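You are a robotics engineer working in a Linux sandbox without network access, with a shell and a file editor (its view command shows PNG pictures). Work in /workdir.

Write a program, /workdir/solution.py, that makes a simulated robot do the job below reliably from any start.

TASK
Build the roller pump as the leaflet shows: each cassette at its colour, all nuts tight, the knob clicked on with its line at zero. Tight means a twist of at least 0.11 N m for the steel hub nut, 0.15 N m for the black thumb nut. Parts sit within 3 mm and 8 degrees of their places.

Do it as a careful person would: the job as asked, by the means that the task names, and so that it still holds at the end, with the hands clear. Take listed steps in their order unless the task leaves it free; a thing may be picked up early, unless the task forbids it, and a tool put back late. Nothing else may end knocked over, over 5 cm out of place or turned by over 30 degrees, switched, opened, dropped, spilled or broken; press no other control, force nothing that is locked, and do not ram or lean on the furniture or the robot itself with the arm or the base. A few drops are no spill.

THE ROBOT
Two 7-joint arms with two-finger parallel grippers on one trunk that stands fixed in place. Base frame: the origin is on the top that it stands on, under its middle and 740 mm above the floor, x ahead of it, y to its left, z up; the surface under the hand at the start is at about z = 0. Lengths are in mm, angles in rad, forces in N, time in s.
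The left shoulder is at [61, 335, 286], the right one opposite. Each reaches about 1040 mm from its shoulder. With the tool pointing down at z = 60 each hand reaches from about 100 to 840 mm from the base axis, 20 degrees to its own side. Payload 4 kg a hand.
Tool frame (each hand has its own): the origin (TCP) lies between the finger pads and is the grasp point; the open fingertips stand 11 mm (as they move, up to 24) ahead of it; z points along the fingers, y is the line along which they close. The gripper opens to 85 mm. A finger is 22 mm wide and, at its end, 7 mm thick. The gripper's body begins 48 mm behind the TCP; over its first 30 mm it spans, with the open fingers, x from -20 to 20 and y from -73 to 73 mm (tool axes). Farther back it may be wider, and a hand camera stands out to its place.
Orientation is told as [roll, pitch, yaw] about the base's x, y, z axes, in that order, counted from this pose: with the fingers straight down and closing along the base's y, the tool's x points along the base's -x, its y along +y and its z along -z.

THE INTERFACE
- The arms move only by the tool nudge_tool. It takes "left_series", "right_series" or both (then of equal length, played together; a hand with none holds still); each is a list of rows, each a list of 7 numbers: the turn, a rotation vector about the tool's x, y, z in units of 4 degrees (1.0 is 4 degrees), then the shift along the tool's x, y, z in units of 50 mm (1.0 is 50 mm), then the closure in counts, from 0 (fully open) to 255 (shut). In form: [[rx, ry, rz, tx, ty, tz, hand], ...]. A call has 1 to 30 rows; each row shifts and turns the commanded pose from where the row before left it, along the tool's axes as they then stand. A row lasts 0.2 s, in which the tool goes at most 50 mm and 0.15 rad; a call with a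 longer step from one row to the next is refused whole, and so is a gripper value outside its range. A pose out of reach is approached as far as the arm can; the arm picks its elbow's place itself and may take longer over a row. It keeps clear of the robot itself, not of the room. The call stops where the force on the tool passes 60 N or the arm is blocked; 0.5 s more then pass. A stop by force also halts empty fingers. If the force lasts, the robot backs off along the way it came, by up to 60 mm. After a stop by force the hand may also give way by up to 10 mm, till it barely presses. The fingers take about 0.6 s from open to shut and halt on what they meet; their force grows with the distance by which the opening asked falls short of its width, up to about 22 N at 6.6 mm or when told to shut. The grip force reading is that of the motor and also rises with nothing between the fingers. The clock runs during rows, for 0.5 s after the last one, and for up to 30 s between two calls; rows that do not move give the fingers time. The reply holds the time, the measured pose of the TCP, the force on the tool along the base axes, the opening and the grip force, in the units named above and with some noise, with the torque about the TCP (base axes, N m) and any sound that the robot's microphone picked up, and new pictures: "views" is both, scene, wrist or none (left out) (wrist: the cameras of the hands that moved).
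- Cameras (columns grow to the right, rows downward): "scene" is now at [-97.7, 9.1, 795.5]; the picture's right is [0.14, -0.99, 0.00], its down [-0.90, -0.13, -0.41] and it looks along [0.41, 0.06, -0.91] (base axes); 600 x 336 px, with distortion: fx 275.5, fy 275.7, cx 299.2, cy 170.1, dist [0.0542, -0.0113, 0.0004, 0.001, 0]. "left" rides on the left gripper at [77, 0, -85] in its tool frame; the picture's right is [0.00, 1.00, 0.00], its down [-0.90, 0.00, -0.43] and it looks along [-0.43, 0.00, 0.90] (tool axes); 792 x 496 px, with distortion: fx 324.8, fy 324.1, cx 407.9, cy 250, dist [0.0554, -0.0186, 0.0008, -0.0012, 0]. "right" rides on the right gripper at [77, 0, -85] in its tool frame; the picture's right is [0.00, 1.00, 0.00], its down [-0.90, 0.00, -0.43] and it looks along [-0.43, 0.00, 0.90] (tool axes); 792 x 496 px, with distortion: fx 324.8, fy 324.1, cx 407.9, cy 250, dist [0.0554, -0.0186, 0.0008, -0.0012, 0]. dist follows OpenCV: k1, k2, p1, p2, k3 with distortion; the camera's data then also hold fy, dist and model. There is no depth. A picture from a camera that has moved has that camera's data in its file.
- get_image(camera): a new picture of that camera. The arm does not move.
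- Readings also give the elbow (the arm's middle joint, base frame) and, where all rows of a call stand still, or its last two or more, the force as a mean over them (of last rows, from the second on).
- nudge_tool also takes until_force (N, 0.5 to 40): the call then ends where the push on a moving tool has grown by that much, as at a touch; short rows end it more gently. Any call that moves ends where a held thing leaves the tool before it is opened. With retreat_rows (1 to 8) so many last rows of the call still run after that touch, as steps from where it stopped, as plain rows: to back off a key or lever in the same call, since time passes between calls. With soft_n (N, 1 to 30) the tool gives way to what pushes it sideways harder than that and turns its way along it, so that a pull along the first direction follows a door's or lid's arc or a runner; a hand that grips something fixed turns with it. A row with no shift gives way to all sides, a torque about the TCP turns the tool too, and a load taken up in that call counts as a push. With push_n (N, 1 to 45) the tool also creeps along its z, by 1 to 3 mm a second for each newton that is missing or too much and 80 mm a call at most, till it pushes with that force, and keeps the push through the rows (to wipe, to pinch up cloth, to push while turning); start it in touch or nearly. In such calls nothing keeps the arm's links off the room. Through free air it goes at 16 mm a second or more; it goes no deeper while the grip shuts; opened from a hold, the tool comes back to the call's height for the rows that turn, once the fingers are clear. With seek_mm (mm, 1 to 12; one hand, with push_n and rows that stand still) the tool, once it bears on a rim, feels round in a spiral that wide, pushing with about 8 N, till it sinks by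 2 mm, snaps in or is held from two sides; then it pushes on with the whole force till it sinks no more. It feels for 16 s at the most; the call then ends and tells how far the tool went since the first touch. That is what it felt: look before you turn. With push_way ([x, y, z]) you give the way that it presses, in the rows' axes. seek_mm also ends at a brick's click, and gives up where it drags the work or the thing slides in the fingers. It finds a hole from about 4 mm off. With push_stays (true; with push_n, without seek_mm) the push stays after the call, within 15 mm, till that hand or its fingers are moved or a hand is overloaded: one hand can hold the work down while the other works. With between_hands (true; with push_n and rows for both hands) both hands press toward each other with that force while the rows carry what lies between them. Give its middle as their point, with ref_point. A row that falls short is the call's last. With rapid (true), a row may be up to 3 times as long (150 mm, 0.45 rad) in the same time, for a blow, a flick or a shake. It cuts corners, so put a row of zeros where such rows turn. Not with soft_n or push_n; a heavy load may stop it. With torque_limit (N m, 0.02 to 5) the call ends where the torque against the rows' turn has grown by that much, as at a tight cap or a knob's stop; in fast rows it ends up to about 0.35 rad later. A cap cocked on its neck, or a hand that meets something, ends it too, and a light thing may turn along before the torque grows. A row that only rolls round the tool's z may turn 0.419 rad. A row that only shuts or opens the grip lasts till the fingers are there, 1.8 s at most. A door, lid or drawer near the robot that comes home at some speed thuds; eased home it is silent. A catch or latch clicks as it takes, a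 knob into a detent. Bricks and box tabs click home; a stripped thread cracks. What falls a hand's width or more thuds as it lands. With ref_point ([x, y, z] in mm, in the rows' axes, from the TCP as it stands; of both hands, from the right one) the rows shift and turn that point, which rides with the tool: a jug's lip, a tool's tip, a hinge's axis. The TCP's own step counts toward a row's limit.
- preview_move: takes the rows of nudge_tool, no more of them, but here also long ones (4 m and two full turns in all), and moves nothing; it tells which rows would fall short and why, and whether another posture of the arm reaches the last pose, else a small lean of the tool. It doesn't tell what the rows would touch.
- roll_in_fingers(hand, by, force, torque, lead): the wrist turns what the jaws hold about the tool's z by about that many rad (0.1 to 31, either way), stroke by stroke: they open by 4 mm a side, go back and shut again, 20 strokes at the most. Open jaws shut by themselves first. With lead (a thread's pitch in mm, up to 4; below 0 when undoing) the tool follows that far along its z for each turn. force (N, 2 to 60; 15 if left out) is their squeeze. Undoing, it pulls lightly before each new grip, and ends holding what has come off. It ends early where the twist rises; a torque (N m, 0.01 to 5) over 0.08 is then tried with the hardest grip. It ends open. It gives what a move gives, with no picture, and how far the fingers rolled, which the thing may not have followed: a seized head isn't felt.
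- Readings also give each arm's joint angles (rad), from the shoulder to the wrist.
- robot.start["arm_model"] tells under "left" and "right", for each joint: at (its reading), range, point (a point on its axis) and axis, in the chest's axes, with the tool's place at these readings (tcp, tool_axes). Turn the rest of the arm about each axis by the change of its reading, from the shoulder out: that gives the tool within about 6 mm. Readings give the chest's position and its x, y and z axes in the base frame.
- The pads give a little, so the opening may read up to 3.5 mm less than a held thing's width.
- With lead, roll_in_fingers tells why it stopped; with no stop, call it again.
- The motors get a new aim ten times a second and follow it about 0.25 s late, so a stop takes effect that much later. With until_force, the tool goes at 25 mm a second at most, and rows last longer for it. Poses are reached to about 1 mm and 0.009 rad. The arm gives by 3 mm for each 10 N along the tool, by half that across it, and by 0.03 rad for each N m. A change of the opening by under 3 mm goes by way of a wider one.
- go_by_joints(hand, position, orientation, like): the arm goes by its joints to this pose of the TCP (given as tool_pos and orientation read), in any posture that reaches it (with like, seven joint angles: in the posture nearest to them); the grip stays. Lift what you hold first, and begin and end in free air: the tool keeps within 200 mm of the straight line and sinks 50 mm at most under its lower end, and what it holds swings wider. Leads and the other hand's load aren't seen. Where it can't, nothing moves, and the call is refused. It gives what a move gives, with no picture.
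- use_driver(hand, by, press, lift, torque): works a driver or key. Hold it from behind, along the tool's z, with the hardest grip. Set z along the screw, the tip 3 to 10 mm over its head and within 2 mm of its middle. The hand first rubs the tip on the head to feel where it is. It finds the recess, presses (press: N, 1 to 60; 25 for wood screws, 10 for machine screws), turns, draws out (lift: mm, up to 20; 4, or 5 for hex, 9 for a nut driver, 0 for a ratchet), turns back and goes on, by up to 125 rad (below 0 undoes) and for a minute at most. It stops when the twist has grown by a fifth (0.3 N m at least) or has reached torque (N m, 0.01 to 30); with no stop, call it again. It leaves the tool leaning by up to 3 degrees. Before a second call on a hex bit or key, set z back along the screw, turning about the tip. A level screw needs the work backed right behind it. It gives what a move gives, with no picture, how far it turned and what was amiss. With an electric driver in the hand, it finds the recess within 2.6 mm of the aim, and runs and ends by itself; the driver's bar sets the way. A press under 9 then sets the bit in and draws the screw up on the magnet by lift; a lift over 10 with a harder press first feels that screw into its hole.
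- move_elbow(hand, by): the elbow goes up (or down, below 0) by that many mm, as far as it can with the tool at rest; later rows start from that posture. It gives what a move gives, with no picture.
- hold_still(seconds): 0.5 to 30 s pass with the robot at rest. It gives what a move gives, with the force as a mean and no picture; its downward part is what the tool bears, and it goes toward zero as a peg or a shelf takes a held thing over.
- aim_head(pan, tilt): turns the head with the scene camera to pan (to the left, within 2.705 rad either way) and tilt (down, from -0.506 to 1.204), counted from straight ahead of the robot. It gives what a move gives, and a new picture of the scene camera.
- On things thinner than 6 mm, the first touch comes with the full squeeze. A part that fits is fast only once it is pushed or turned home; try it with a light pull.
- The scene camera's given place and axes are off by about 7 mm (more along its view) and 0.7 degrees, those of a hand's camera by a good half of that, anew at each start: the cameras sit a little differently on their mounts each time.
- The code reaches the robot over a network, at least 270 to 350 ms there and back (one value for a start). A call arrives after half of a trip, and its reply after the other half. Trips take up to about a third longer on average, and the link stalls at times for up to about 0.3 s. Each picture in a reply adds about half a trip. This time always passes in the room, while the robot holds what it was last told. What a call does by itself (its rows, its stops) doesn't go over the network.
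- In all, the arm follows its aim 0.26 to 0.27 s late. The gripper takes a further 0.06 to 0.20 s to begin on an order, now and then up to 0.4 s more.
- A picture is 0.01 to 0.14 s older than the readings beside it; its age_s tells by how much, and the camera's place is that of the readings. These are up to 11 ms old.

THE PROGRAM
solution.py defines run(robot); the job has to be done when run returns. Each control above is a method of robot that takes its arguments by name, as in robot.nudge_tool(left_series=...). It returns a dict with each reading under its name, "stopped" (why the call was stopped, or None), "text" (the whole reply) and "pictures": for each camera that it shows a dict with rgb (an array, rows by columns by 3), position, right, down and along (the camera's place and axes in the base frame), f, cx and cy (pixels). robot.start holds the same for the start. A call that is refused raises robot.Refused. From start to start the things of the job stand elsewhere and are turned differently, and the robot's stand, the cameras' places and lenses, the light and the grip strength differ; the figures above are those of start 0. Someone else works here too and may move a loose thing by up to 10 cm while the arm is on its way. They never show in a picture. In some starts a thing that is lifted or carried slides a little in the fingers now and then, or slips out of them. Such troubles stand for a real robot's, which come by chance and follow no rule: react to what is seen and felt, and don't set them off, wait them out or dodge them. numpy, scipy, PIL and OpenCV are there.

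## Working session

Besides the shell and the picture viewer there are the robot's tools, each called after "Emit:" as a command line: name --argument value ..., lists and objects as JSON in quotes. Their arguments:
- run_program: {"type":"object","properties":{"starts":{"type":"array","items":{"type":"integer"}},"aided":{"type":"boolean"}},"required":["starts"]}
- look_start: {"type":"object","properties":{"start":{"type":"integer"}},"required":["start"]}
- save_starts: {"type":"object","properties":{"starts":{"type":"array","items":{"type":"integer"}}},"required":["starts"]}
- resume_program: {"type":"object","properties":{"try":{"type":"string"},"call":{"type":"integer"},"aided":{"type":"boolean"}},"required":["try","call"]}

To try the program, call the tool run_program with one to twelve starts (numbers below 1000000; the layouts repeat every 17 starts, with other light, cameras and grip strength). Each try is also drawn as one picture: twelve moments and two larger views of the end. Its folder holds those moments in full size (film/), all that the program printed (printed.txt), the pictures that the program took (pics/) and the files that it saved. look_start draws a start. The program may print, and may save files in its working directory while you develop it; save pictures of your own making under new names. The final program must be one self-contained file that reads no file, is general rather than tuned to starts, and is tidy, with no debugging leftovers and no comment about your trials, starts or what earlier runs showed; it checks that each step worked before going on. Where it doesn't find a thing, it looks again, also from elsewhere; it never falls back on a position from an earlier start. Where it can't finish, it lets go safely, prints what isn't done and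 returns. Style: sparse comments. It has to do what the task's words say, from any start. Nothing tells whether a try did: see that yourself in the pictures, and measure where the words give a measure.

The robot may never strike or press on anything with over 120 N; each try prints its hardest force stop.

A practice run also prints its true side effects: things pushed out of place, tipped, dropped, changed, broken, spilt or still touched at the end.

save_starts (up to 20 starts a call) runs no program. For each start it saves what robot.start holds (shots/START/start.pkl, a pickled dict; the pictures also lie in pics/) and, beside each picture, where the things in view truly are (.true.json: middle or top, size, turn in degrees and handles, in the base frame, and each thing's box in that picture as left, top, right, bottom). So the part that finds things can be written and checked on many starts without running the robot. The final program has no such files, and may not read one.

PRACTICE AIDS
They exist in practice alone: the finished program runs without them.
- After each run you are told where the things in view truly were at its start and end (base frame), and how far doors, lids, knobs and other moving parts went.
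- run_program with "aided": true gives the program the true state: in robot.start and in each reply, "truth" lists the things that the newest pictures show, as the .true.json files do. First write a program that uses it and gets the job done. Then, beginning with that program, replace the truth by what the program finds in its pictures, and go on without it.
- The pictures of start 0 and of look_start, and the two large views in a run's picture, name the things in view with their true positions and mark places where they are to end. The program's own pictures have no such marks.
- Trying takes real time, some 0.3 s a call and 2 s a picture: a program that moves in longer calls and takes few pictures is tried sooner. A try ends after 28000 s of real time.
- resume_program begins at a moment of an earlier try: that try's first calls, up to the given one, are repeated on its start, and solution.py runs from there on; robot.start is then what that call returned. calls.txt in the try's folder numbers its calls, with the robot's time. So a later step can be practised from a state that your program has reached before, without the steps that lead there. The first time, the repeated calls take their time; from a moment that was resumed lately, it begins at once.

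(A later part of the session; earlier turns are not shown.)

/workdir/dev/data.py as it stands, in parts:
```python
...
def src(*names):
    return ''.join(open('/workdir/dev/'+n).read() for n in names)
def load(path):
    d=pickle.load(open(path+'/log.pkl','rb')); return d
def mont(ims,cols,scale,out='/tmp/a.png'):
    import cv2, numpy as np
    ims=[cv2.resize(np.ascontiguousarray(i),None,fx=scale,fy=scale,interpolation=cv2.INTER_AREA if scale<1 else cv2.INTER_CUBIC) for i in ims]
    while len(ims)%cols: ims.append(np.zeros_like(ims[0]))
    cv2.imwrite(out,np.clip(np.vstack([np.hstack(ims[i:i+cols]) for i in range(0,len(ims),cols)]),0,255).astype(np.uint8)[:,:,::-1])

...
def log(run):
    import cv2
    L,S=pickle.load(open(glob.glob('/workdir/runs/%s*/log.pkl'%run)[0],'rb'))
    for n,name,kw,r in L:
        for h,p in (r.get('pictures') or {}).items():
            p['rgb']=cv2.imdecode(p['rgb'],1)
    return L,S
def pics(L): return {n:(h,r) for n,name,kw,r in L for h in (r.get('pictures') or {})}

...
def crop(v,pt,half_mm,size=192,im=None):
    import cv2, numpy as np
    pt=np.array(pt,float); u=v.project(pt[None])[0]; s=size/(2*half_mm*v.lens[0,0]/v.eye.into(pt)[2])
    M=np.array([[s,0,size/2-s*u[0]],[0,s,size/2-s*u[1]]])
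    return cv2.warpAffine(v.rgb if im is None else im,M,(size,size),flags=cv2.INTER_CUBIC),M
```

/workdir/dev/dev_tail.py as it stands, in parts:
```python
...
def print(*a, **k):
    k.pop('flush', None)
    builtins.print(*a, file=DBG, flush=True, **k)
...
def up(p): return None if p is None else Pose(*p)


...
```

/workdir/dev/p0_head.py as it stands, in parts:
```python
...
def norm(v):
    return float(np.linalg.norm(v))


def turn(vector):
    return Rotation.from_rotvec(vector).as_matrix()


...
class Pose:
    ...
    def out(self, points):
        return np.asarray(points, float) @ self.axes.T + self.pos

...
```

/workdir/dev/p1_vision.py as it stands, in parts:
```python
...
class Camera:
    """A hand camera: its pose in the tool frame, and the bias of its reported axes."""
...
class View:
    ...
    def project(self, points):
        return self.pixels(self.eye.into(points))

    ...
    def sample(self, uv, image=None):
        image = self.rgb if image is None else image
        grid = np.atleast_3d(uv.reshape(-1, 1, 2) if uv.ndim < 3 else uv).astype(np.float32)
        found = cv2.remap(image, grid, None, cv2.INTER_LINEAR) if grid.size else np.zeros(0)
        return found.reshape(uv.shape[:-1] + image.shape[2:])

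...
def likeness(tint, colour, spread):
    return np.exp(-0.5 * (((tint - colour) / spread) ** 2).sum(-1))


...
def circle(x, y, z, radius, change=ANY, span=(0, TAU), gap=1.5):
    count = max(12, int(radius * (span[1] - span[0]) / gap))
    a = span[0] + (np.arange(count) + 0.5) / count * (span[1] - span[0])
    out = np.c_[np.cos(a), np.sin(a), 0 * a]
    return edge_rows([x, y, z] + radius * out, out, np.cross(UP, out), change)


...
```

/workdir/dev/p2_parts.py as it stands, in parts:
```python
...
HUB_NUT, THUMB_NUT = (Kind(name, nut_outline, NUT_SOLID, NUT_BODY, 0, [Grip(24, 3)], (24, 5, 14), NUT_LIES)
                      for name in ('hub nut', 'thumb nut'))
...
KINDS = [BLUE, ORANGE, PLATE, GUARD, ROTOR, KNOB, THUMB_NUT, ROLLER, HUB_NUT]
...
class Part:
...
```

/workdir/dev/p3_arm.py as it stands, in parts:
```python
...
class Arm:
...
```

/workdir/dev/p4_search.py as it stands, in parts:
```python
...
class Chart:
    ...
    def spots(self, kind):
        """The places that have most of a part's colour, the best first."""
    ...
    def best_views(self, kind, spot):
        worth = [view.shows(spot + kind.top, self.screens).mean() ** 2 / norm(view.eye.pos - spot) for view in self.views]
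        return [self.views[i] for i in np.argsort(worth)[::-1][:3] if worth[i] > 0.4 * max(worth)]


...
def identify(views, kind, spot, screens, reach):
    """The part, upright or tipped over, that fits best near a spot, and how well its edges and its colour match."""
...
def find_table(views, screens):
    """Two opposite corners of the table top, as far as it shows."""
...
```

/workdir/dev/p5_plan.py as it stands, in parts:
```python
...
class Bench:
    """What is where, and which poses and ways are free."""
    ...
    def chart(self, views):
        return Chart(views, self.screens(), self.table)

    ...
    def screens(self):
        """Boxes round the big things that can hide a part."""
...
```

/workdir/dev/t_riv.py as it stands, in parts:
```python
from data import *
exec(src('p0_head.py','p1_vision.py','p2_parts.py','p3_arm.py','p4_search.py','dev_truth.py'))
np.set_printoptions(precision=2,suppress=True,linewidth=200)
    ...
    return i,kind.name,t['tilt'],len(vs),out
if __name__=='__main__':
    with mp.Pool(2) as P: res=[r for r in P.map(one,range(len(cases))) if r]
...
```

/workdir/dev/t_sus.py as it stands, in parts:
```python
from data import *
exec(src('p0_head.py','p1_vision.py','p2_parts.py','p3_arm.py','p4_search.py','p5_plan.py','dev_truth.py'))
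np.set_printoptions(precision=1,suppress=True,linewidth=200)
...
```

```bash
cd /workdir; ls runs | tail -30; cat dev/a6.py dev/data.py; grep -v "^   <" runs/015_start12/dbg.txt | cut -c1-200 | tail -70
```

```text
013_start14
013_start16
013_start2
013_start4
013_start6
013_start7
013_start8
013_start9
014_start117
014_start118
014_start119
014_start120
014_start121
014_start122
014_start123
014_start124
014_start125
014_start126
014_start127
014_start128
015_start1
015_start12
015_start13
015_start16
015_start2
015_start4
015_start6
015_start7
015_start8
015_start9
import sys,cv2,numpy as np
from data import *
L,S=log(sys.argv[1]); P=pics(L)
ns=[int(a) for a in sys.argv[2].split(',')]
ims=[]
for n in ns:
    k=min((m for m in P if m>=n)); h,r=P[k]; im=r['pictures'][h]['rgb'].copy(); cv2.putText(im,'%d %s'%(k,h),(5,20),0,0.7,(255,0,0),2); ims.append(im)
mont(ims,2,float(sys.argv[3]) if len(sys.argv)>3 else 0.8)
import pickle, glob, sys
def src(*names):
    return ''.join(open('/workdir/dev/'+n).read() for n in names)
def load(path):
    d=pickle.load(open(path+'/log.pkl','rb')); return d
def mont(ims,cols,scale,out='/tmp/a.png'):
    import cv2, numpy as np
    ims=[cv2.resize(np.ascontiguousarray(i),None,fx=scale,fy=scale,interpolation=cv2.INTER_AREA if scale<1 else cv2.INTER_CUBIC) for i in ims]
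    while len(ims)%cols: ims.append(np.zeros_like(ims[0]))
    cv2.imwrite(out,np.clip(np.vstack([np.hstack(ims[i:i+cols]) for i in range(0,len(ims),cols)]),0,255).astype(np.uint8)[:,:,::-1])

def dataset(n,G,calibrated=True):
    """views [(tag,hand,View)], truth, drive pose, start"""
    import pickle
    D=load('/workdir/runs/007_start%d'%n); C=pickle.load(open('/workdir/dev/calcache.pkl','rb'))[n]
    cams={h:G['Camera']() for h in ('left','right')}
    if calibrated:
        for h in cams: cams[h].mount=G['camera_mount'](C[h][0])
    return [(t,h,G['View'](r,h,cams[h])) for t,h,r in D[0]],D[1],G['Pose'].level(*C['left'][1],C['left'][2]),D[2]
STARTS=[1,2,4,6,7,8,9,10,12,13,14,16]
def draw(v,pts,col=(255,0,0),im=None,s=1):
    import cv2,numpy as np
    im=np.ascontiguousarray(v.rgb.astype(np.uint8)) if im is None else im
    for u in v.project(pts): cv2.circle(im,(int(round((u[0]+.5)*s-.5)),int(round((u[1]+.5)*s-.5))),1 if s==1 else 1,col,-1)
    return im

def log(run):
    import cv2
    L,S=pickle.load(open(glob.glob('/workdir/runs/%s*/log.pkl'%run)[0],'rb'))
    for n,name,kw,r in L:
        for h,p in (r.get('pictures') or {}).items():
            p['rgb']=cv2.imdecode(p['rgb'],1)
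    return L,S
def pics(L): return {n:(h,r) for n,name,kw,r in L for h in (r.get('pictures') or {})}

def case_views(c,G):
    import cv2, numpy as np
    out=[]
    for h,r in c['views']:
        e,bi,_=c['snap']['cams'][h=='right']
        cam=G['Camera'](); cam.mount=G['Pose'](*e); cam.biases=list(bi)*8; cam.bias=G['turn'](np.mean(bi,0))
        r={**r,'pictures':{h:{**r['pictures'][h],'rgb':cv2.imdecode(r['pictures'][h]['rgb'],1)}}}
        out.append(G['View'](r,h,cam))
    return out
def crop(v,pt,half_mm,size=192,im=None):
    import cv2, numpy as np
    pt=np.array(pt,float); u=v.project(pt[None])[0]; s=size/(2*half_mm*v.lens[0,0]/v.eye.into(pt)[2])
    M=np.array([[s,0,size/2-s*u[0]],[0,s,size/2-s*u[1]]])
    return cv2.warpAffine(v.rgb if im is None else im,M,(size,size),flags=cv2.INTER_CUBIC),M
[69 207] shut 50.20 [ 0.3  -0.13 -0.41] [ 0.06 -0.23  0.21]
[69 207] held [ 0.33  0.21 18.64] [-0.08 -0.01  0.31] [ 0.   -0.17 -0.02] 0.83
[75 216] DROPPED guard [ 324.3 -297.8  195.3]
[77 220] suspect guard [ 305.37 -301.22    7.6 ]
[81 237]   upright 0.65 0.89
[81 237] inspected guard guard 0 [ 305.67 -301.09    8.23] 110.25 0.65 0.89 True
[81 237]    truth ([305.0, -302.0, 11.0], 20)
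[81 237] pick guard 0 [ 305.67 -301.09    8.23] left -1.78 50 [ 2.14 -5.96] 178.03
[84 256] sight [-0.11  0.07  0.  ] -0.11 0.62 0.80
[86 259] close [0.01 0.17 0.  ] 0.06 0.87
[89 264] shut 49.60 [0.31 0.1  0.24] [-0.24  0.28  0.29]
[89 264] held [ 0.38 -0.9  17.45] [ 0.05 -0.02 -0.15] [-0.    0.01  0.  ] 0.86
[93 275] in hand [-0.53 -0.03  0.65] [ 0.   -0.28 -0.11] 0.81
[95 280] set down [447.5  302.5    9.01] [-1.25 -0.97 -0.61] [ 0.2 -0.4  0.5]
[97 283] CHECKPOINT mended 2
[97 283] pick roller 0 [320.1  255.96  -0.  ] left 10.58 14.70 [0. 0.] 179.11
[99 290] sight [ 0.03 -0.02  0.  ] -0.00 0.73 0.84
[101 292] close [-0.39 -0.3   0.  ] -0.00 0.81
[105 298] shut 14.70 [-0.1  -0.12  0.26] [-0.4  -0.12  0.24]
[105 298] held [-0.09  0.17 29.51] [ 0.02 -0.14  0.22] [-0.    1.23 -0.  ] 0.80
[110 308] DROPPED roller [318.8 254.9 195. ]
[112 310] suspect roller [319.41 255.23   0.  ]
[116 320]   upright 0.77 0.88
[116 320] inspected roller roller 0 [319.41 254.8   -0.  ] -0.01 0.60 0.88 True
[116 320]    truth ([320.0, 255.0, 9.0], 0)
[116 320] CHECKPOINT mended 3
[116 320] pick hub nut 0 [421.96  99.94  -0.  ] left 13.99 24 [ 0. -0.] 177.56
[118 329] sight [0.03 0.3  0.  ] -0.00 0.48 0.89
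[120 332] close [-0.13 -0.35 -0.  ] 0.00 0.87
[124 337] shut 25.10 [0.03 0.34 0.72] [-0.3  -0.27  0.01]
[124 337] held [-0.29  0.03 27.6 ] [-0.07  0.    0.06] [-0.   -0.03  0.  ] 0.87
[136 361] DROPPED hub nut [422.5 102.5 149.5]
[138 366] suspect hub nut [422.12 101.5    0.  ]
[142 377] inspected hub nut hub nut 3 [422.26 101.4   -0.  ] -0.00 0.47 0.47 True
[142 377]    truth ([422.0, 102.0, 7.0], 180)
[142 377] pick hub nut 3 [422.26 101.4   -0.  ] left 12.26 24 [-54.56  31.5 ] 302.66
[146 403] sight [ 0.04  0.96 -0.  ] 0.00 0.50 0.46
[148 406] close [-0.19 -0.08  0.  ] -0.00 0.63
[152 412] shut 24.70 [ 0.21 -0.27  0.1 ] [ 0.03 -0.14  0.35]
[152 412] held [-12.44   0.13  23.56] [ 0.17 -0.07  0.18] [-0.    1.38  0.  ] 0.63
[157 423] set down [422.5  102.5   11.82] [ 0.26 -0.46  1.56] [-0.1 -0.2  1. ]
[163 437] inspected hub nut hub nut 2 [409.82 106.81   0.  ] 32.71 0.27 0.97 False
[163 437]    truth ([410.0, 107.0, 13.0], 90)
[173 470] suspect hub nut [764.33 549.18   0.  ]
[175 477] inspected hub nut hub nut 1 [775.23 542.59   0.  ] -28.97 0.11 0.79 False
[175 477]    truth ([410.0, 107.0, 13.0], 90)
[192 531] suspect hub nut [306.07 -36.67  60.2 ]
[196 570] inspected hub nut hub nut 2 [303.12 -36.97  60.2 ] -174.62 0.22 0.70 False
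[196 570]    truth ([410.0, 107.0, 13.0], 90)
[196 570] suspect hub nut [ 306.14 -159.63   60.2 ]
[200 583] inspected hub nut hub nut 2 [ 305.61 -160.01   60.2 ] -3.08 0.24 0.76 False
[200 583]    truth ([410.0, 107.0, 13.0], 90)
[200 583] suspect hub nut [370.38 -36.55  60.2 ]
[204 596] inspected hub nut hub nut 2 [374.06 -31.41  60.2 ] -4.08 0.21 0.84 False
[204 596]    truth ([410.0, 107.0, 13.0], 90)
[224 687] suspect hub nut [769.96  55.65  -0.  ]
[224 687]    truth ([410.0, 107.0, 13.0], 90)
[224 687] suspect hub nut [-77.23  63.55  -0.  ]
[224 687] risk inf [-0.62  0.03  0.82  1.82 -0.02  1.31  0.05]
No look from there: no free way for the right hand
[226 703] risk 0.93 [-0.62  0.03  0.82  1.82 -0.02  1.31  0.05]
[229 718] risk inf [ 1.36  0.81 -0.57  1.51  0.17  1.17 -0.88]
No look from there: no free way for the right hand
[232 724] inspected hub nut roller 1 [-75.28  57.66   0.  ] 90.06 0.11 0.94 False
[232 724]    truth ([410.0, 107.0, 13.0], 90)
[232 724] suspect hub nut [-77.66 -88.63   0.  ]
[245 765] inspected hub nut hub nut 1 [-87.47 -91.58  -0.  ] 1.79 0.11 0.93 False
[245 765]    truth ([410.0, 107.0, 13.0], 90)
['rotor 27s', 'guard 67s', 'roller 12s', 'hub nut STUCK not found']
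cpu 256.623833884
```

```bash
cd /workdir/dev; export OMP_NUM_THREADS=1 OPENBLAS_NUM_THREADS=1; cat t_id.py t_sus.py t_riv.py; cat > b1.py <<'E'
import sys,cv2,numpy as np
from data import *
G={'dbg':lambda *a:None}
exec(src('p0_head.py','p1_vision.py','p2_parts.py','p3_arm.py','p4_search.py','p5_plan.py'),G)
globals().update(G)
def runviews(run):
    L,S=log(run); P=pics(L); s=S[0][1]
    cams={}
    for h,(e,bi,c) in zip(('left','right'),s['cams']):
        cam=Camera(); cam.mount=Pose(*e); cam.biases=list(bi)*8; cam.bias=turn(np.mean(bi,0)); cams[h]=cam
    return {n:View(r,h,cams[h]) for n,(h,r) in P.items()},L,S
if __name__=='__main__':
    V,L,S=runviews(sys.argv[1]); pt=[float(a) for a in sys.argv[3].split(',')]
    ns=[int(a) for a in sys.argv[2].split(',')]
    ims=[]
    for n in ns:
        k=min(m for m in V if m>=n)
        im=crop(V[k],pt,float(sys.argv[4]) if len(sys.argv)>4 else 25,300)[0].clip(0,255).astype(np.uint8); cv2.putText(im,str(k),(5,20),0,0.7,(255,0,0),2); ims.append(im)
    print(sorted(V))
    mont(ims,4,1)
E
python b1.py 015_start12 160,163,165,167,169,171,173,178 410,107,13
```

```text
from data import *
exec(src('p0_head.py','p1_vision.py','p2_parts.py','p3_arm.py','p4_search.py','dev_truth.py'))
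np.set_printoptions(precision=1,suppress=True,linewidth=200)
def dbg(*a): pass
import time
BY={k.name:k for k in KINDS}
cases=pickle.load(open('cases.pkl','rb'))
ims=[]
for i,c in enumerate(cases):
    if c['kind']!='guard': continue
    vs=case_views(c,globals()); t=c['truth']; t0=time.time()
    for views in (vs[:1],vs[1:]):
      if not views: continue
      for off in ((3,-2),(-8,6)):
        spot=np.array([t['centre'][0]+off[0],t['centre'][1]+off[1],0.]); t0=time.time()
        p,e=identify(views,GUARD,spot,[],14)
        print(i,len(views),t['tilt'],'%.2f'%e,p.pose.out([0,0,3])-t['centre'],np.degrees(np.arccos(p.pose.axes[2,2])).round(1),'low %.1f'%p.pose.out(GUARD.body)[:,2].min(),'%.1fs'%(time.time()-t0))
    v=views[-1] if views else vs[0]; im,M=crop(v,t['centre'],90,320); im=np.ascontiguousarray(im.clip(0,255).astype(np.uint8))
    for u in v.project(p.pose.out(p.kind.solid(p.pose.into(v.eye.pos))[::2,:3])): im[tuple(np.clip(np.round(M@[*u,1]),0,319).astype(int)[::-1])]=(255,255,0)
    ims.append(im)
mont(ims,4,1)
from data import *
exec(src('p0_head.py','p1_vision.py','p2_parts.py','p3_arm.py','p4_search.py','p5_plan.py','dev_truth.py'))
np.set_printoptions(precision=1,suppress=True,linewidth=200)
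def dbg(*a): pass
import time, multiprocessing as mp
cv2.setNumThreads(1)
BY={k.name:k for k in KINDS}
cases=pickle.load(open('cases.pkl','rb'))
class R: start=pickle.load(open('/workdir/shots/0/start.pkl','rb'))
def bench_of(c):
    b=Bench([Arm(R,'left'),Arm(R,'right')]); s=c['snap']; up=lambda p:Pose(*p)
    b.drive,b.leaflet,b.rest=up(s['drive']),up(s['leaflet']),up(s['rest'])
    for h,r in c['views'][:1]:
        for t in r['truth']:
            if t['name'] in KIND_OF and norm(np.subtract(t['centre'],c['truth']['centre']))>3: b.loose.append(Part(KIND_OF[t['name']],truth_pose(t)))
    b.missing=lambda:[BY[c['kind']]]
    return b
def one(i):
    c=cases[i]; t=c['truth']; vs=case_views(c,globals()); b=bench_of(c); t0=time.time()
    deck=t['centre'][2]>55
    out=b.suspects(vs[1:] if deck and len(vs)>1 else vs[:1],deck)
    d=[norm(p.pose.pos[:2]-t['centre'][:2])<(22 if 'cass' in c['kind'] else 9) for e,p in out]
    true=max([e for (e,p),k in zip(out,d) if k],default=-1); false=max([e for (e,p),k in zip(out,d) if not k],default=0)
    shown=vs[0].shows(np.array([t['centre']],float),b.screens())[0]
    return i,c['kind'],t['tilt'],deck,shown,round(norm(vs[0].eye.pos-t['centre'])),round(true,2),round(false,2),round(time.time()-t0,1)
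if __name__=='__main__':
    import os; print(os.cpu_count())
    with mp.Pool(4) as P: res=P.map(one,range(len(cases)))
    for k in BY:
        rs=[r for r in res if r[1]==k]
        print(k,'| true',' '.join('%s%.2f%s'%('D' if r[3] else '',r[6],'' if r[4] else 'h')+('(%d)'%r[2] if r[2]>3 else '') for r in sorted(rs,key=lambda r:r[6])),'| false',sorted(float(r[7]) for r in rs)[-4:],'cpu',max(r[8] for r in rs))
    print([r for r in res if r[6]<0.2 and r[4]])
from data import *
exec(src('p0_head.py','p1_vision.py','p2_parts.py','p3_arm.py','p4_search.py','dev_truth.py'))
np.set_printoptions(precision=2,suppress=True,linewidth=200)
def dbg(*a): pass
import multiprocessing as mp
cv2.setNumThreads(1)
BY={k.name:k for k in KINDS}
cases=pickle.load(open('cases.pkl','rb'))
def one(i):
    c=cases[i]; kind=BY[c['kind']]; t=c['truth']; vs=case_views(c,globals())[1:]
    if not vs: return None
    spot=np.array([t['centre'][0]+2,t['centre'][1]-2,DECK*(t['centre'][2]>55)])
    out=[]
    for k in (LOOK_ALIKES if kind in LOOK_ALIKES else [kind]):
        p,e=identify(vs,k,spot,[],5+kind.face_radius/2); out.append((k.name,k.lies.index(p.kind),e,colour_match(vs,p.kind,p.pose,[])))
    return i,kind.name,t['tilt'],len(vs),out
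if __name__=='__main__':
    with mp.Pool(2) as P: res=[r for r in P.map(one,range(len(cases))) if r]
    for k in BY:
        rs=[r for r in res if r[1]==k]
        own=[[o for o in r[4] if o[0]==k][0] for r in rs]
        print(k,' '.join('%.2f/%.2f%s'%(o[2],o[3],'(%d)'%o[1] if o[1] else '') for o in sorted(own,key=lambda o:o[2])))
        if BY[k] in LOOK_ALIKES:
            print('   ratio',sorted(round(float(max(o[2]*o[3]**.25 for o in r[4] if o[0]!=k)/(m[2]*m[3]**.25)),2) for r,m in zip(rs,own))[-5:])
[7, 9, 11, 14, 16, 18, 20, 22, 24, 29, 32, 34, 36, 38, 40, 44, 55, 57, 61, 64, 66, 69, 77, 79, 81, 84, 86, 89, 93, 99, 101, 105, 112, 114, 116, 118, 120, 124, 138, 140, 142, 146, 148, 152, 161, 163, 165, 167, 169, 173, 175, 177, 179, 182, 184, 186, 188, 190, 192, 194, 196, 198, 200, 202, 204, 207, 209, 211, 213, 216, 218, 220, 222, 224, 229, 241, 245]
```

View /tmp/a.png

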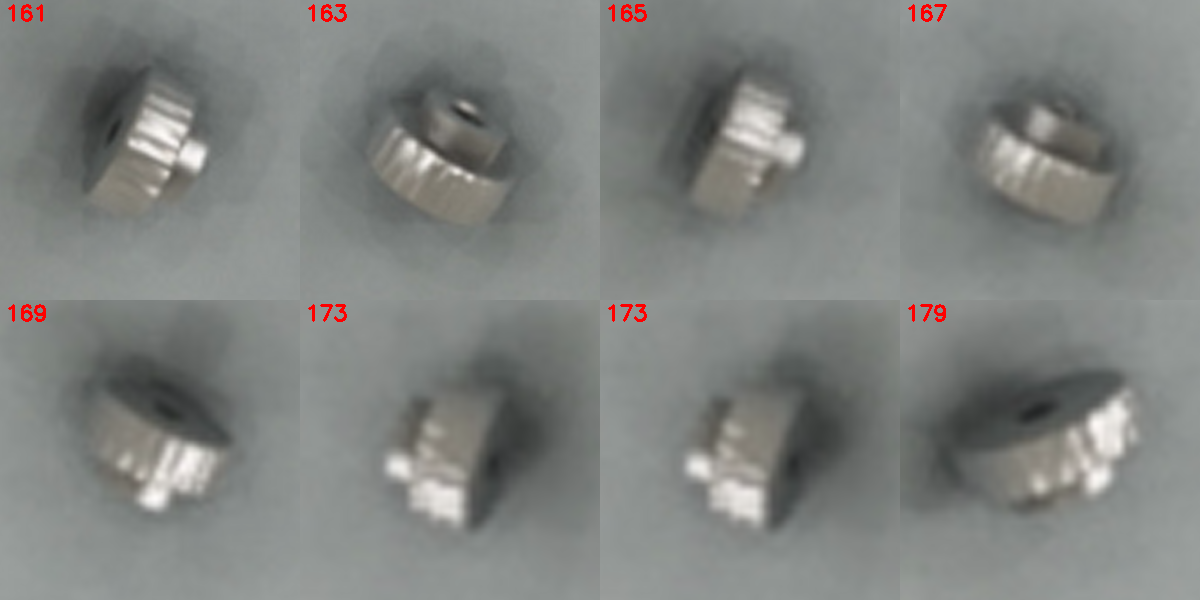

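```bash
cd /workdir; grep -v "^   <" runs/015_start9/dbg.txt | cut -c1-200 | tail -42; cd dev; python b1.py 015_start9 150 374,48,13 | cut -c1-600
```

```text
[170 453] sight [ 0.16 -0.31  0.  ] -0.00 0.51 0.86
[172 455] close [-0.19  0.    0.  ] -0.00 0.93
[175 460] shut 23.90 [-0.14 -0.61 -0.28] [ 0.08  0.13 -0.07]
[175 460] held [-0.12  0.04 26.59] [-0.15  0.03  0.06] [-0.   -0.78  0.  ] 0.78
[185 478] DROPPED hub nut [374.4  52.  184.3]
[193 503] suspect hub nut [768.25 376.41   0.  ]
[195 511] inspected hub nut hub nut 1 [773.45 377.14   0.  ] 2.48 0.13 0.74 False
[195 511]    truth ([374.0, 48.0, 13.0], 90)
[212 570] suspect hub nut [ 301.37 -259.64   60.2 ]
[216 610] inspected hub nut hub nut 2 [ 307.5  -261.05   60.2 ] 6.80 0.29 0.62 False
[216 610]    truth ([374.0, 48.0, 13.0], 90)
[216 610] suspect hub nut [ 375.04 -259.82   60.2 ]
[220 624] inspected hub nut hub nut 2 [ 374.69 -260.57   60.2 ] -0.83 0.22 0.84 False
[220 624]    truth ([374.0, 48.0, 13.0], 90)
[240 714] suspect hub nut [ 150.51 -910.24    0.  ]
[248 740] inspected hub nut hub nut 2 [ 149.84 -921.95    0.  ] -25.35 0.19 0.53 False
[248 740]    truth ([374.0, 48.0, 13.0], 90)
[248 740] suspect hub nut [-50.55 -47.71  -0.  ]
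[248 740] risk inf [-1.88  0.65 -0.23  2.19  0.86 -0.37 -0.22]
No look from there: no free way for the right hand
[251 753] risk 1.24 [-2.16  0.56 -0.61  2.14  1.14 -0.11 -0.5 ]
[253 762] risk inf [ 0.45  0.43  0.8   1.11 -0.31  1.7  -0.27]
No look from there: no free way for the left hand
[255 767] risk 1.09 [ 0.27  0.4   0.47  1.09  2.97 -1.7  -2.48]
[257 774] risk 1.09 [ 0.64  0.5  -0.34  2.09  2.67 -1.06 -0.64]
[258 780] risk 1.77 [ 0.45  0.44  0.8   1.11 -0.31  1.71 -0.27]
[264 796] inspected hub nut hub nut 1 [-53.28 -44.4    0.  ] -33.52 0.06 0.05 False
[264 796]    truth ([374.0, 48.0, 13.0], 90)
[264 796] suspect hub nut [-52.41  52.41  -0.  ]
[264 796] risk 1.89 [ 2.62  0.38 -0.27  2.3   0.98  0.99 -2.62]
[269 816] inspected hub nut thumb nut 1 [-41.53  54.6    0.  ] -56.83 0.14 0.53 False
[269 816]    truth ([374.0, 48.0, 13.0], 90)
[269 816] suspect hub nut [ 129.13 -907.82   -0.  ]
[269 816] risk inf [2.56 0.38 0.24 1.85 0.18 1.18 0.73]
No look from there: no free way for the left hand
[271 824] risk inf [2.56 0.38 0.24 1.85 0.18 1.18 0.73]
No look from there: no free way for the left hand
[273 828]    truth ([374.0, 48.0, 13.0], 90)
['thumb nut 137s', 'rotor 19s', 'guard 22s', 'roller 12s', 'hub nut STUCK not found']
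[273 828] risk inf [2.56 0.38 0.24 1.85 0.18 1.18 0.73]
While letting go: no free way for the left hand
cpu 265.589822762
[4, 6, 8, 12, 14, 16, 18, 20, 24, 27, 30, 32, 34, 37, 39, 43, 55, 57, 59, 62, 66, 72, 81, 85, 87, 89, 94, 106, 108, 110, 112, 116, 123, 125, 127, 129, 131, 135, 143, 145, 147, 149, 151, 156, 163, 165, 167, 170, 172, 175, 187, 189, 191, 193, 195, 197, 199, 202, 204, 206, 208, 210, 212, 214, 216, 218, 220, 223, 225, 227, 229, 232, 234, 236, 238, 240, 242, 248, 257, 264, 267, 269]
```

```bash
cd /workdir/dev; export OMP_NUM_THREADS=1 OPENBLAS_NUM_THREADS=1; cat > b2.py <<'E'
from b1 import *
np.set_printoptions(precision=2,suppress=True,linewidth=200)
BY={k.name:k for k in KINDS}
class R: start=pickle.load(open('/workdir/shots/0/start.pkl','rb'))
def bench_of(s,V):
    b=Bench([Arm(R,'left'),Arm(R,'right')]); up=lambda p:Pose(*p)
    b.drive,b.leaflet,b.rest=up(s['drive']),up(s['leaflet']),up(s['rest'])
    b.loose=[Part(BY[n].lies[i],up(p)) for (n,p),i in zip(s['loose'],s['lies'])]
    b.table=find_table([V[n] for n in sorted(V)[:7]],b.screens())
    return b
if __name__=='__main__':
  for run,ns,pt in (('015_start9',[187,189,191,193,197,199],(374,48,13)),('015_start12',[165,167,169,173,179],(410,107,13))):
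    V,L,S=runviews(run); b=bench_of(S[-1][1],V); b.loose=[p for p in b.loose if p.kind is not HUB_NUT]; print(b.table)
    for k in range(1,len(ns)+1):
        vs=[V[n] for n in ns[:k]]; chart=b.chart(vs); out=[]
        for spot in islice(filter(b.vacant,chart.spots(HUB_NUT)),5):
            near=chart.best_views(HUB_NUT,spot)
            if not near: continue
            p,e,c=identify(near,HUB_NUT,spot,chart.screens,10.5)
            ring=p.pose.out(circle(0,0,0,p.kind.radius+16,gap=6)[:,:3])
            bare=max(likeness(v.sample(v.project(ring),v.tint),0,[0.5,0.04,0.04]).mean() for v in near)
            out.append('%s%s e%.2f c%.2f b%.2f'%('*' if norm(spot[:2]-pt[:2])<12 else '',spot[:2].round(),e,c,bare))
        print(k,out)
E
python b2.py
```

```text
[[ -65. -895.]
 [ 770.  500.]]
1 ['[ -60. -170.] e0.08 c0.95 b0.55', '[ -62. -108.] e0.06 c0.95 b0.55', '[565. 488.] e0.05 c0.90 b0.56', '*[372.  50.] e0.30 c0.18 b0.98', '[472. 488.] e0.04 c0.86 b0.55']
2 ['[ -60. -170.] e0.08 c0.95 b0.55', '[ -62. -108.] e0.06 c0.95 b0.55', '*[372.  50.] e0.31 c0.87 b0.98', '[472. 488.] e0.04 c0.86 b0.55', '[112. 488.] e0.13 c0.00 b0.71']
3 ['[ -62. -108.] e0.06 c0.95 b0.55', '[-60. 142.] e0.18 c0.00 b0.55', '[ -60. -220.] e0.05 c0.98 b0.55', '[472. 488.] e0.04 c0.86 b0.55', '[112. 488.] e0.13 c0.00 b0.71']
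4 ['[ -62. -108.] e0.06 c0.95 b0.55', '[-60. 142.] e0.18 c0.00 b0.55', '[ -60. -220.] e0.05 c0.98 b0.55', '[705. 500.] e0.42 c0.71 b0.38', '[112. 488.] e0.13 c0.00 b0.71']
5 ['[-65. -68.] e0.02 c0.94 b0.33', '[-65. 105.] e0.10 c0.91 b0.45', '[-65.  62.] e0.20 c0.78 b0.37', '[ 48. 500.] e0.14 c0.93 b0.54', '[ -65. -100.] e0.11 c0.87 b0.70']
6 ['[-65. -68.] e0.02 c0.94 b0.33', '[-65.  62.] e0.20 c0.78 b0.37', '[-65. 412.] e0.26 c0.87 b0.51', '[ -65. -100.] e0.11 c0.87 b0.70', '[-65. 375.] e0.13 c0.57 b0.56']
[[ -65. -795.]
 [ 770.  600.]]
1 ['[ -55. -155.] e0.10 c0.83 b0.57', '[538. 585.] e0.04 c0.94 b0.66', '[442. 588.] e0.03 c0.96 b0.55', '[-52. 130.] e0.05 c0.00 b0.35', '[-52. 255.] e0.15 c0.92 b0.57']
2 ['[155. 585.] e0.06 c0.97 b0.72', '[ -55. -155.] e0.10 c0.83 b0.57', '[442. 585.] e0.03 c0.97 b0.56', '[562. 582.] e0.05 c0.97 b0.58', '[760. 452.] e0.19 c0.95 b0.53']
3 ['[155. 585.] e0.06 c0.97 b0.72', '[ -55. -155.] e0.10 c0.83 b0.57', '[442. 585.] e0.03 c0.97 b0.56', '[562. 582.] e0.05 c0.97 b0.58', '[-55. 120.] e0.11 c0.89 b0.54']
4 ['[155. 585.] e0.06 c0.97 b0.72', '[ -55. -155.] e0.10 c0.83 b0.57', '[770. 560.] e0.35 c0.79 b0.66', '[770.  40.] e0.26 c0.76 b0.35', '[442. 585.] e0.03 c0.97 b0.56']
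5 ['[ -55. -155.] e0.10 c0.83 b0.57', '[770. 560.] e0.35 c0.79 b0.66', '[-65.  80.] e0.21 c0.87 b0.38', '[-65. 552.] e0.16 c0.84 b0.35', '[-65. 408.] e0.10 c0.86 b0.54']
```

```bash
cd /workdir; for s in 4 16; do grep -v "^   <" runs/015_start$s/dbg.txt | cut -c1-200 | grep -A8 "DROPPED guard" | head -12; done; cd dev; cat t_why.py; cat > b3.py <<'E'
from b2 import *
for run in ('015_start4','015_start16'):
    V,L,S=runviews(run); s=S[-1][1]; print(run,'rest',s['rest'][0],np.degrees(Pose(*s['rest']).yaw),'drive',s['drive'][0])
    for n,name,kw,r in L[::-1]:
        if r.get('truth'):
            print([(t['name'],t['centre'],t['yaw'],t['tilt']) for t in r['truth'] if 'guard' in t['name']]); break
E
python b3.py
```

```text
[217 567] DROPPED guard [ 303.1 -377.1  197.2]
[219 571] suspect guard [ 285.14 -374.56    1.42]
[223 587]   upright 0.69 0.84
[223 587] inspected guard guard 0 [ 285.27 -374.62    1.92] 77.97 0.69 0.84 True
[223 587]    truth ([285.0, -375.0, 5.0], 4)
[223 587] pick orange cassette 0 [ 191.62 -334.59   -0.  ] right 2.89 32 [ 7.62 35.18] 183.45
[225 605] sight [ 0.14 -0.26 -0.  ] 0.12 0.68 0.82
[227 608] close [-0.34  0.31 -0.  ] -0.25 0.81
[230 613] shut 32.70 [-0.12  0.13  1.69] [0.07 0.38 0.  ]
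[72 212] DROPPED guard [ 409.1 -366.3  196.4]
[74 216] suspect guard [ 428.35 -355.25    0.  ]
[78 234]   upright 0.70 0.42
[78 234] inspected guard guard 0 [ 428.37 -355.11   -0.  ] 88.70 0.64 0.42 True
[78 234]    truth ([428.0, -355.0, 3.0], 0)
Trying again: no hand can
[78 234]   at right [ 410.4 -385.4   95.7] [ 17.37 -10.14] 84.80 [-0.08 -0.2   0.19]
Trying again: no hand can
[81 244]   at right [ 409.3 -385.3  156.1] [ 17.37 -10.14] 84.80 [ 0.3 -0.1  0.2]
from t_stat import *
import t_stat
np.set_printoptions(precision=2,suppress=True,linewidth=200)
r0=Bench.route
def route(self,arm,goal,without=None):
    t0=time.time(); way,risk=r0(self,arm,goal,without)
    msg=''
    if risk>=1:
        pts=self.obstacles(arm,without); room=cKDTree(pts); load=arm.load.kind.radius if arm.load else 0
        if not np.isfinite(risk): way=[arm.pose.lifted(260),goal.lifted(260),goal]
        P=arm.track(way,30); J=[j for j,_ in arm.linkage.foresee(arm.joints,P)]; S=[arm.linkage.strain(j,room) for j in J]; k=np.argmax(S)
        C=[clearance(p,arm.width,pts,load) for p in P]; R=[arm.spare_reach(p) for p in P]
        msg='strain %.2f at %d/%d %s clear %.0f at %d (ends %.0f %.0f) reach %.0f at %d'%(S[k],k,len(S),J[k],min(C),np.argmin(C),C[0],C[-1],min(R),np.argmin(R))
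    print(arm.name[0],'load' if arm.load else '    ',goal.pos.round(),np.degrees(yaw_and_lean(goal.axes)[1]).round(),'risk %.2f %.1fs'%(risk,time.time()-t0),msg)
    return way,risk
Bench.route=route
print(tipped(int(sys.argv[1])))
015_start4 rest [ 340.69 -343.24   -0.  ] 81.51569800933325 drive [ 289.94 -149.97   60.2 ]
[('pump guard', [285.0, -375.0, 5.0], -102.0, 4), ('guard rest', [341.0, -343.0, 7.0], -99.0, 0)]
015_start16 rest [ 375.97 -380.52    0.  ] -77.41949682735316 drive [ 340.1  -199.93   60.2 ]
[('pump guard', [428.0, -355.0, 3.0], -91.0, 0), ('guard rest', [366.0, -379.0, 7.0], -87.0, 0)]
```

```bash
cd /workdir; grep -v "^   <" runs/015_start4/dbg.txt | cut -c1-160 | grep -A32 "DROPPED guard" | tail -24; echo; grep -v "^   <" runs/015_start1/dbg.txt | cut -c1-160 | grep -A200 "DROPPED thumb" | grep -E "pick|set down|insp|Trying|truth" | head -30; cat dev/t_stat.py
```

```text
[230 613] held [20.5  -3.87 46.37] [-0.32 -0.22  0.48] [-0.36  0.09 -0.5 ] 0.97
[234 620] in hand [ 0.01 -0.08 -0.01] [-0.11  0.28 -0.15] 0.99
[236 624] set down [ 207.5 -565.     0. ] [-0.14  0.52 -0.06] [ 0.4 -0.2  1.5]
[238 627] pick thumb nut 0 [ 218.95 -426.57   -0.  ] right 6.84 24 [ 6.21 23.18] 170.50
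[240 633] sight [-0.03  0.36  0.  ] 0.00 0.74 0.84
[242 636] close [-0.45 -0.05 -0.  ] 0.00 0.96
[247 642] shut 24.30 [ 0.44 -0.23  0.37] [-0.04 -0.19  0.11]
[247 642] held [ 5.42 -0.02 29.95] [0.03 0.03 0.03] [-0.   0.3 -0. ] 1.00
[251 648] in hand [-0.01  0.    0.04] [0.  0.1 0. ] 1.00
[253 652] set down [ 282.5 -515.     0. ] [ 0.82  0.42 -0.09] [-0.4  0.3  0.3]
Trying again: no hand can
[255 655]   at right [ 307.2 -521.2  131.2] [ 5.81 22.88] 37.40 [-1.1  0.   0.2]
Trying again: no hand can
[258 660]   at right [ 307.4 -521.   190.9] [ 5.84 22.99] 43.50 [-0.7 -0.2 -0.8]
Trying again: no hand can
[260 664]   at right [ 307.5 -521.1  190.9] [ 5.84 22.99] 49.50 [-0.23  0.   -0.03]
Trying again: no hand can
[262 668]   at right [ 307.5 -521.   190.9] [ 5.84 22.99] 55.40 [ 0.14 -0.14  0.39]
Trying again: no hand can
[264 671]   at right [ 307.5 -521.   190.9] [ 5.84 22.99] 61.70 [-0.24 -0.03 -0.05]
Trying again: no hand can
[266 674]   at right [ 307.5 -521.   190.8] [ 5.84 22.99] 68.00 [0.18 0.07 0.15]
Trying again: no hand can
[268 678]   at right [ 307.5 -521.   190.8] [ 5.84 22.99] 74.40 [ 0.1  -0.35 -0.25]

[139 335] inspected thumb nut thumb nut 3 [ 334.85 -506.09   -0.  ] -0.00 0.66 0.76 True
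[139 335]    truth ([335.0, -506.0, 7.0], 180)
[139 335] pick thumb nut 3 [ 334.85 -506.09   -0.  ] left 10.37 24 [-62.35 -36.  ] 161.84
Trying again: the fingers met something at the thumb nut
[149 390] pick thumb nut 3 [ 334.27 -505.59   -0.  ] right 8.72 24 [0. 0.] 177.39
[164 448] set down [ 332.5 -500.     0. ] [ 0.26 -0.21 -0.2 ] [-0.7 -0.1  0. ]
[170 460] inspected thumb nut thumb nut 3 [ 332.56 -500.56   -0.  ] -0.00 0.66 0.74 True
[170 460]    truth ([332.0, -500.0, 7.0], 180)
[170 460] pick thumb nut 3 [ 332.56 -500.56   -0.  ] right 8.74 24 [0. 0.] 177.98
[183 514] set down [ 332.5 -500.     0. ] [ 1.88 -0.19 -0.3 ] [-0.4  0.   1.2]
[191 529] inspected thumb nut thumb nut 3 [ 334.83 -500.63   -0.  ] -0.00 0.66 0.75 True
[191 529]    truth ([335.0, -501.0, 7.0], 180)
[191 529] pick thumb nut 3 [ 334.83 -500.63   -0.  ] right 8.73 24 [0. 0.] 178.18
[203 581] set down [ 332.5 -500.     0. ] [ 0.9   0.07 -0.49] [-0.6 -0.2  0.8]
[209 594] inspected thumb nut thumb nut 3 [ 333.05 -500.08   -0.  ] -0.00 0.65 0.77 True
[209 594]    truth ([333.0, -500.0, 7.0], 180)
[209 594] pick thumb nut 3 [ 333.05 -500.08   -0.  ] right 8.74 24 [0. 0.] 178.10
[222 647] set down [ 332.5 -500.     0. ] [ 0.51  0.24 -1.59] [0.5 0.9 0.8]
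[228 660] inspected thumb nut thumb nut 3 [ 333.69 -499.81   -0.  ] -0.00 0.65 0.80 True
[228 660]    truth []
[228 660] pick thumb nut 3 [ 333.69 -499.81   -0.  ] right 8.74 24 [0. 0.] 178.20
[242 714] set down [ 332.5 -500.     0. ] [-0.61  0.65 -0.1 ] [-1.3 -0.1  0. ]
[248 726] inspected thumb nut thumb nut 3 [ 331.78 -499.93   -0.  ] -0.00 0.67 0.74 True
[248 726]    truth []
[248 726] pick thumb nut 3 [ 331.78 -499.93   -0.  ] right 11.02 24 [ 9. -0.] 230.38
[264 784] set down [ 532.5  -425.     11.82] [-0.74  0.26  8.58] [-0.3  0.3  1.4]
[273 803] inspected thumb nut thumb nut 1 [ 514.97 -438.81    0.  ] -118.56 0.25 0.93 False
[273 803]    truth ([508.0, -446.0, 7.0], 0)
[279 820] inspected thumb nut thumb nut 0 [ 507.58 -445.51    0.  ] -0.00 0.73 0.97 True
[279 820]    truth ([508.0, -446.0, 7.0], 0)
"""Planning statistics: plain builds, and tipped parts at random places."""
from data import *
import json,time,os,multiprocessing as mp
os.environ['OMP_NUM_THREADS']='1'
exec(src('p0_head.py','p1_vision.py','p2_parts.py','p3_arm.py','p4_search.py','p5_plan.py','p6_job.py','dev_truth.py'))
np.set_printoptions(precision=0,suppress=True,linewidth=200)
cv2.setNumThreads(1)
def dbg(*a): pass
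LAY=pickle.load(open('layouts.pkl','rb'))
def job_of(i):
    class R: start=pickle.load(open(f'../shots/{i}/start.pkl','rb')); Refused=KeyError
    job=Job(R); b=job.bench; fill_from_truth(b,LAY[i]); d=b.drive.pos
    b.table=np.array([[-70,d[1]-700],[d[0]+430,d[1]+700]]); b.walls=walls(b.table)
    for a in job.arms: a.suppose([a.parking]); a.joints=a.linkage.elbow_lifted(a.joints)
    job.story=[]
    def trav(arm,goal):
        way,risk=b.route(arm,goal)
        if risk>=1: job.story.append('RISK%.1f'%risk)
        arm.suppose(way)
    def pick(g):
        a=g.arm; job.park(b.other(a)); job.last_arm=a; a.width=g.width+SPREAD; trav(a,g.goal.backed(HOVER)); a.suppose([g.goal,g.goal.raised(12).backed(93)])
        b.loose.remove(g.part); a.load=g.part; job.g=g; a.width=g.width
    def set_down(a,place):
        g=job.g; goal=place*g.tool; trav(a,goal.raised(90)); a.suppose([goal,goal.backed(45).raised(60)]); a.load=None
        k=g.part.kind; name=k.name+str(k.upright.lies.index(k))
        if g.landing:
            lies=k.upright.lies; tilt=lambda ax:np.degrees(np.arccos(np.clip(ax[2,2],-1,1)))
            inner=INNER[k]; ax=place.axes@inner
            cand=[l for l in lies if abs(tilt(INNER[l])-tilt(ax))<abs(tilt(inner)-tilt(ax))-1] or [k.upright]
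            k=min(cand,key=lambda l:abs(tilt(INNER[l])-tilt(ax))+(30 if k.upright is PLATE and l is not PLATE else 0))
            if k.upright in (PLATE,ROTOR): k=k.upright
            yaw=np.arctan2(ax[1,2],ax[0,2]) if k not in KINDS else place.yaw
            b.loose.append(Part(k,Pose.level(*place.pos[:2],0,yaw)))
        else: b.loose.append(Part(k,Pose.level(*place.pos[:2],0,place.yaw)))
        job.story.append('%s:%s%s'%(a.name[0],'turn ' if g.landing else 'move ',name))
    job.pick,job.set_down,job.travel=pick,set_down,trav
    def mount(step):
        a,seat=job.fetch(step); g=job.g; goal=b.seating(a,seat,g.width,g.tool)[1]*g.tool
        trav(a,goal.raised(90)); a.suppose([goal,goal.raised(90)]); a.load=None; seat.filled=True
    job.mount=mount
    return job
INNER={}
for k in KINDS:
    INNER[k]=np.eye(3)
    for l in k.lies[1:]:
        e=k.solid(np.array([0,0,1e4]))
        P,Q=k.body-k.body.mean(0),l.body-l.body.mean(0); INNER[l]=Rotation.align_vectors(Q,P)[0].as_matrix()
def plain(i):
    job=job_of(i); t0=time.time()
    try:
        for step in job.bench.steps:
            while not all(s.filled for s in step): job.mount(step)
    except (Trouble,Stuck) as e: job.story.append('FAIL %s'%e)
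    return i,job.story,round(time.time()-t0)
def tipped(n):
    rng=np.random.default_rng(n); job=job_of([i for i in range(17) if i!=15][n%16]); b=job.bench; t0=time.time()
    k=int(rng.integers(13)); seat=b.seats[k]; step=[s for s in b.steps if seat in s][0]
    for s in b.seats:
        if s is seat or s not in step and b.seats.index(s)>k: continue
        s.filled=True; b.loose.remove([p for p in b.loose if p.kind is s.kind][0])
    old=[p for p in b.loose if p.kind is seat.kind][0]; b.loose.remove(old)
    lie=seat.kind.lies[int(rng.integers(len(seat.kind.lies)))]
    tree=cKDTree(b.obstacles(job.arms[0]))
    while True:
        at=old.pose.pos+rng.uniform(0,.8)*(b.drive.pos-old.pose.pos)+rng.normal(0,45,3)
        part=Part(lie,Pose.level(*at[:2],0,rng.uniform(0,TAU))); dr=b.drive.into(part.pose.pos)
        if tree.query(part.points)[0].min()>5 and not(-92<dr[0]<58 and abs(dr[1])<80) and b.leaflet.into(part.pose.pos)[0]<0: break
    b.loose.append(part); gap=tree.query(part.points)[0].min(); ok=True
    try: job.mount(step); job.park(job.last_arm)
    except (Trouble,Stuck) as e: job.story.append('FAIL'); ok=False
    return n,ok,lie.name,lie.upright.lies.index(lie),part.pose.pos[:2],round(gap),job.story,round(time.time()-t0)
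if __name__=='__main__':
    with mp.Pool(2) as P:
        if sys.argv[1]=='plain':
            for r in P.imap(plain,[*range(15),16]): print(r,flush=True)
        else:
            res=[]
            for r in P.imap(tipped,[int(a) for a in sys.argv[2:]] if len(sys.argv)>3 else range(int(sys.argv[2]))):
                res.append(r)
                if not r[1] or r[-1]>25 or len(r[-2])>2 or 'RISK' in str(r): print(r,flush=True)
            print(np.mean([r[1] for r in res]),np.mean([r[-1] for r in res]))
```

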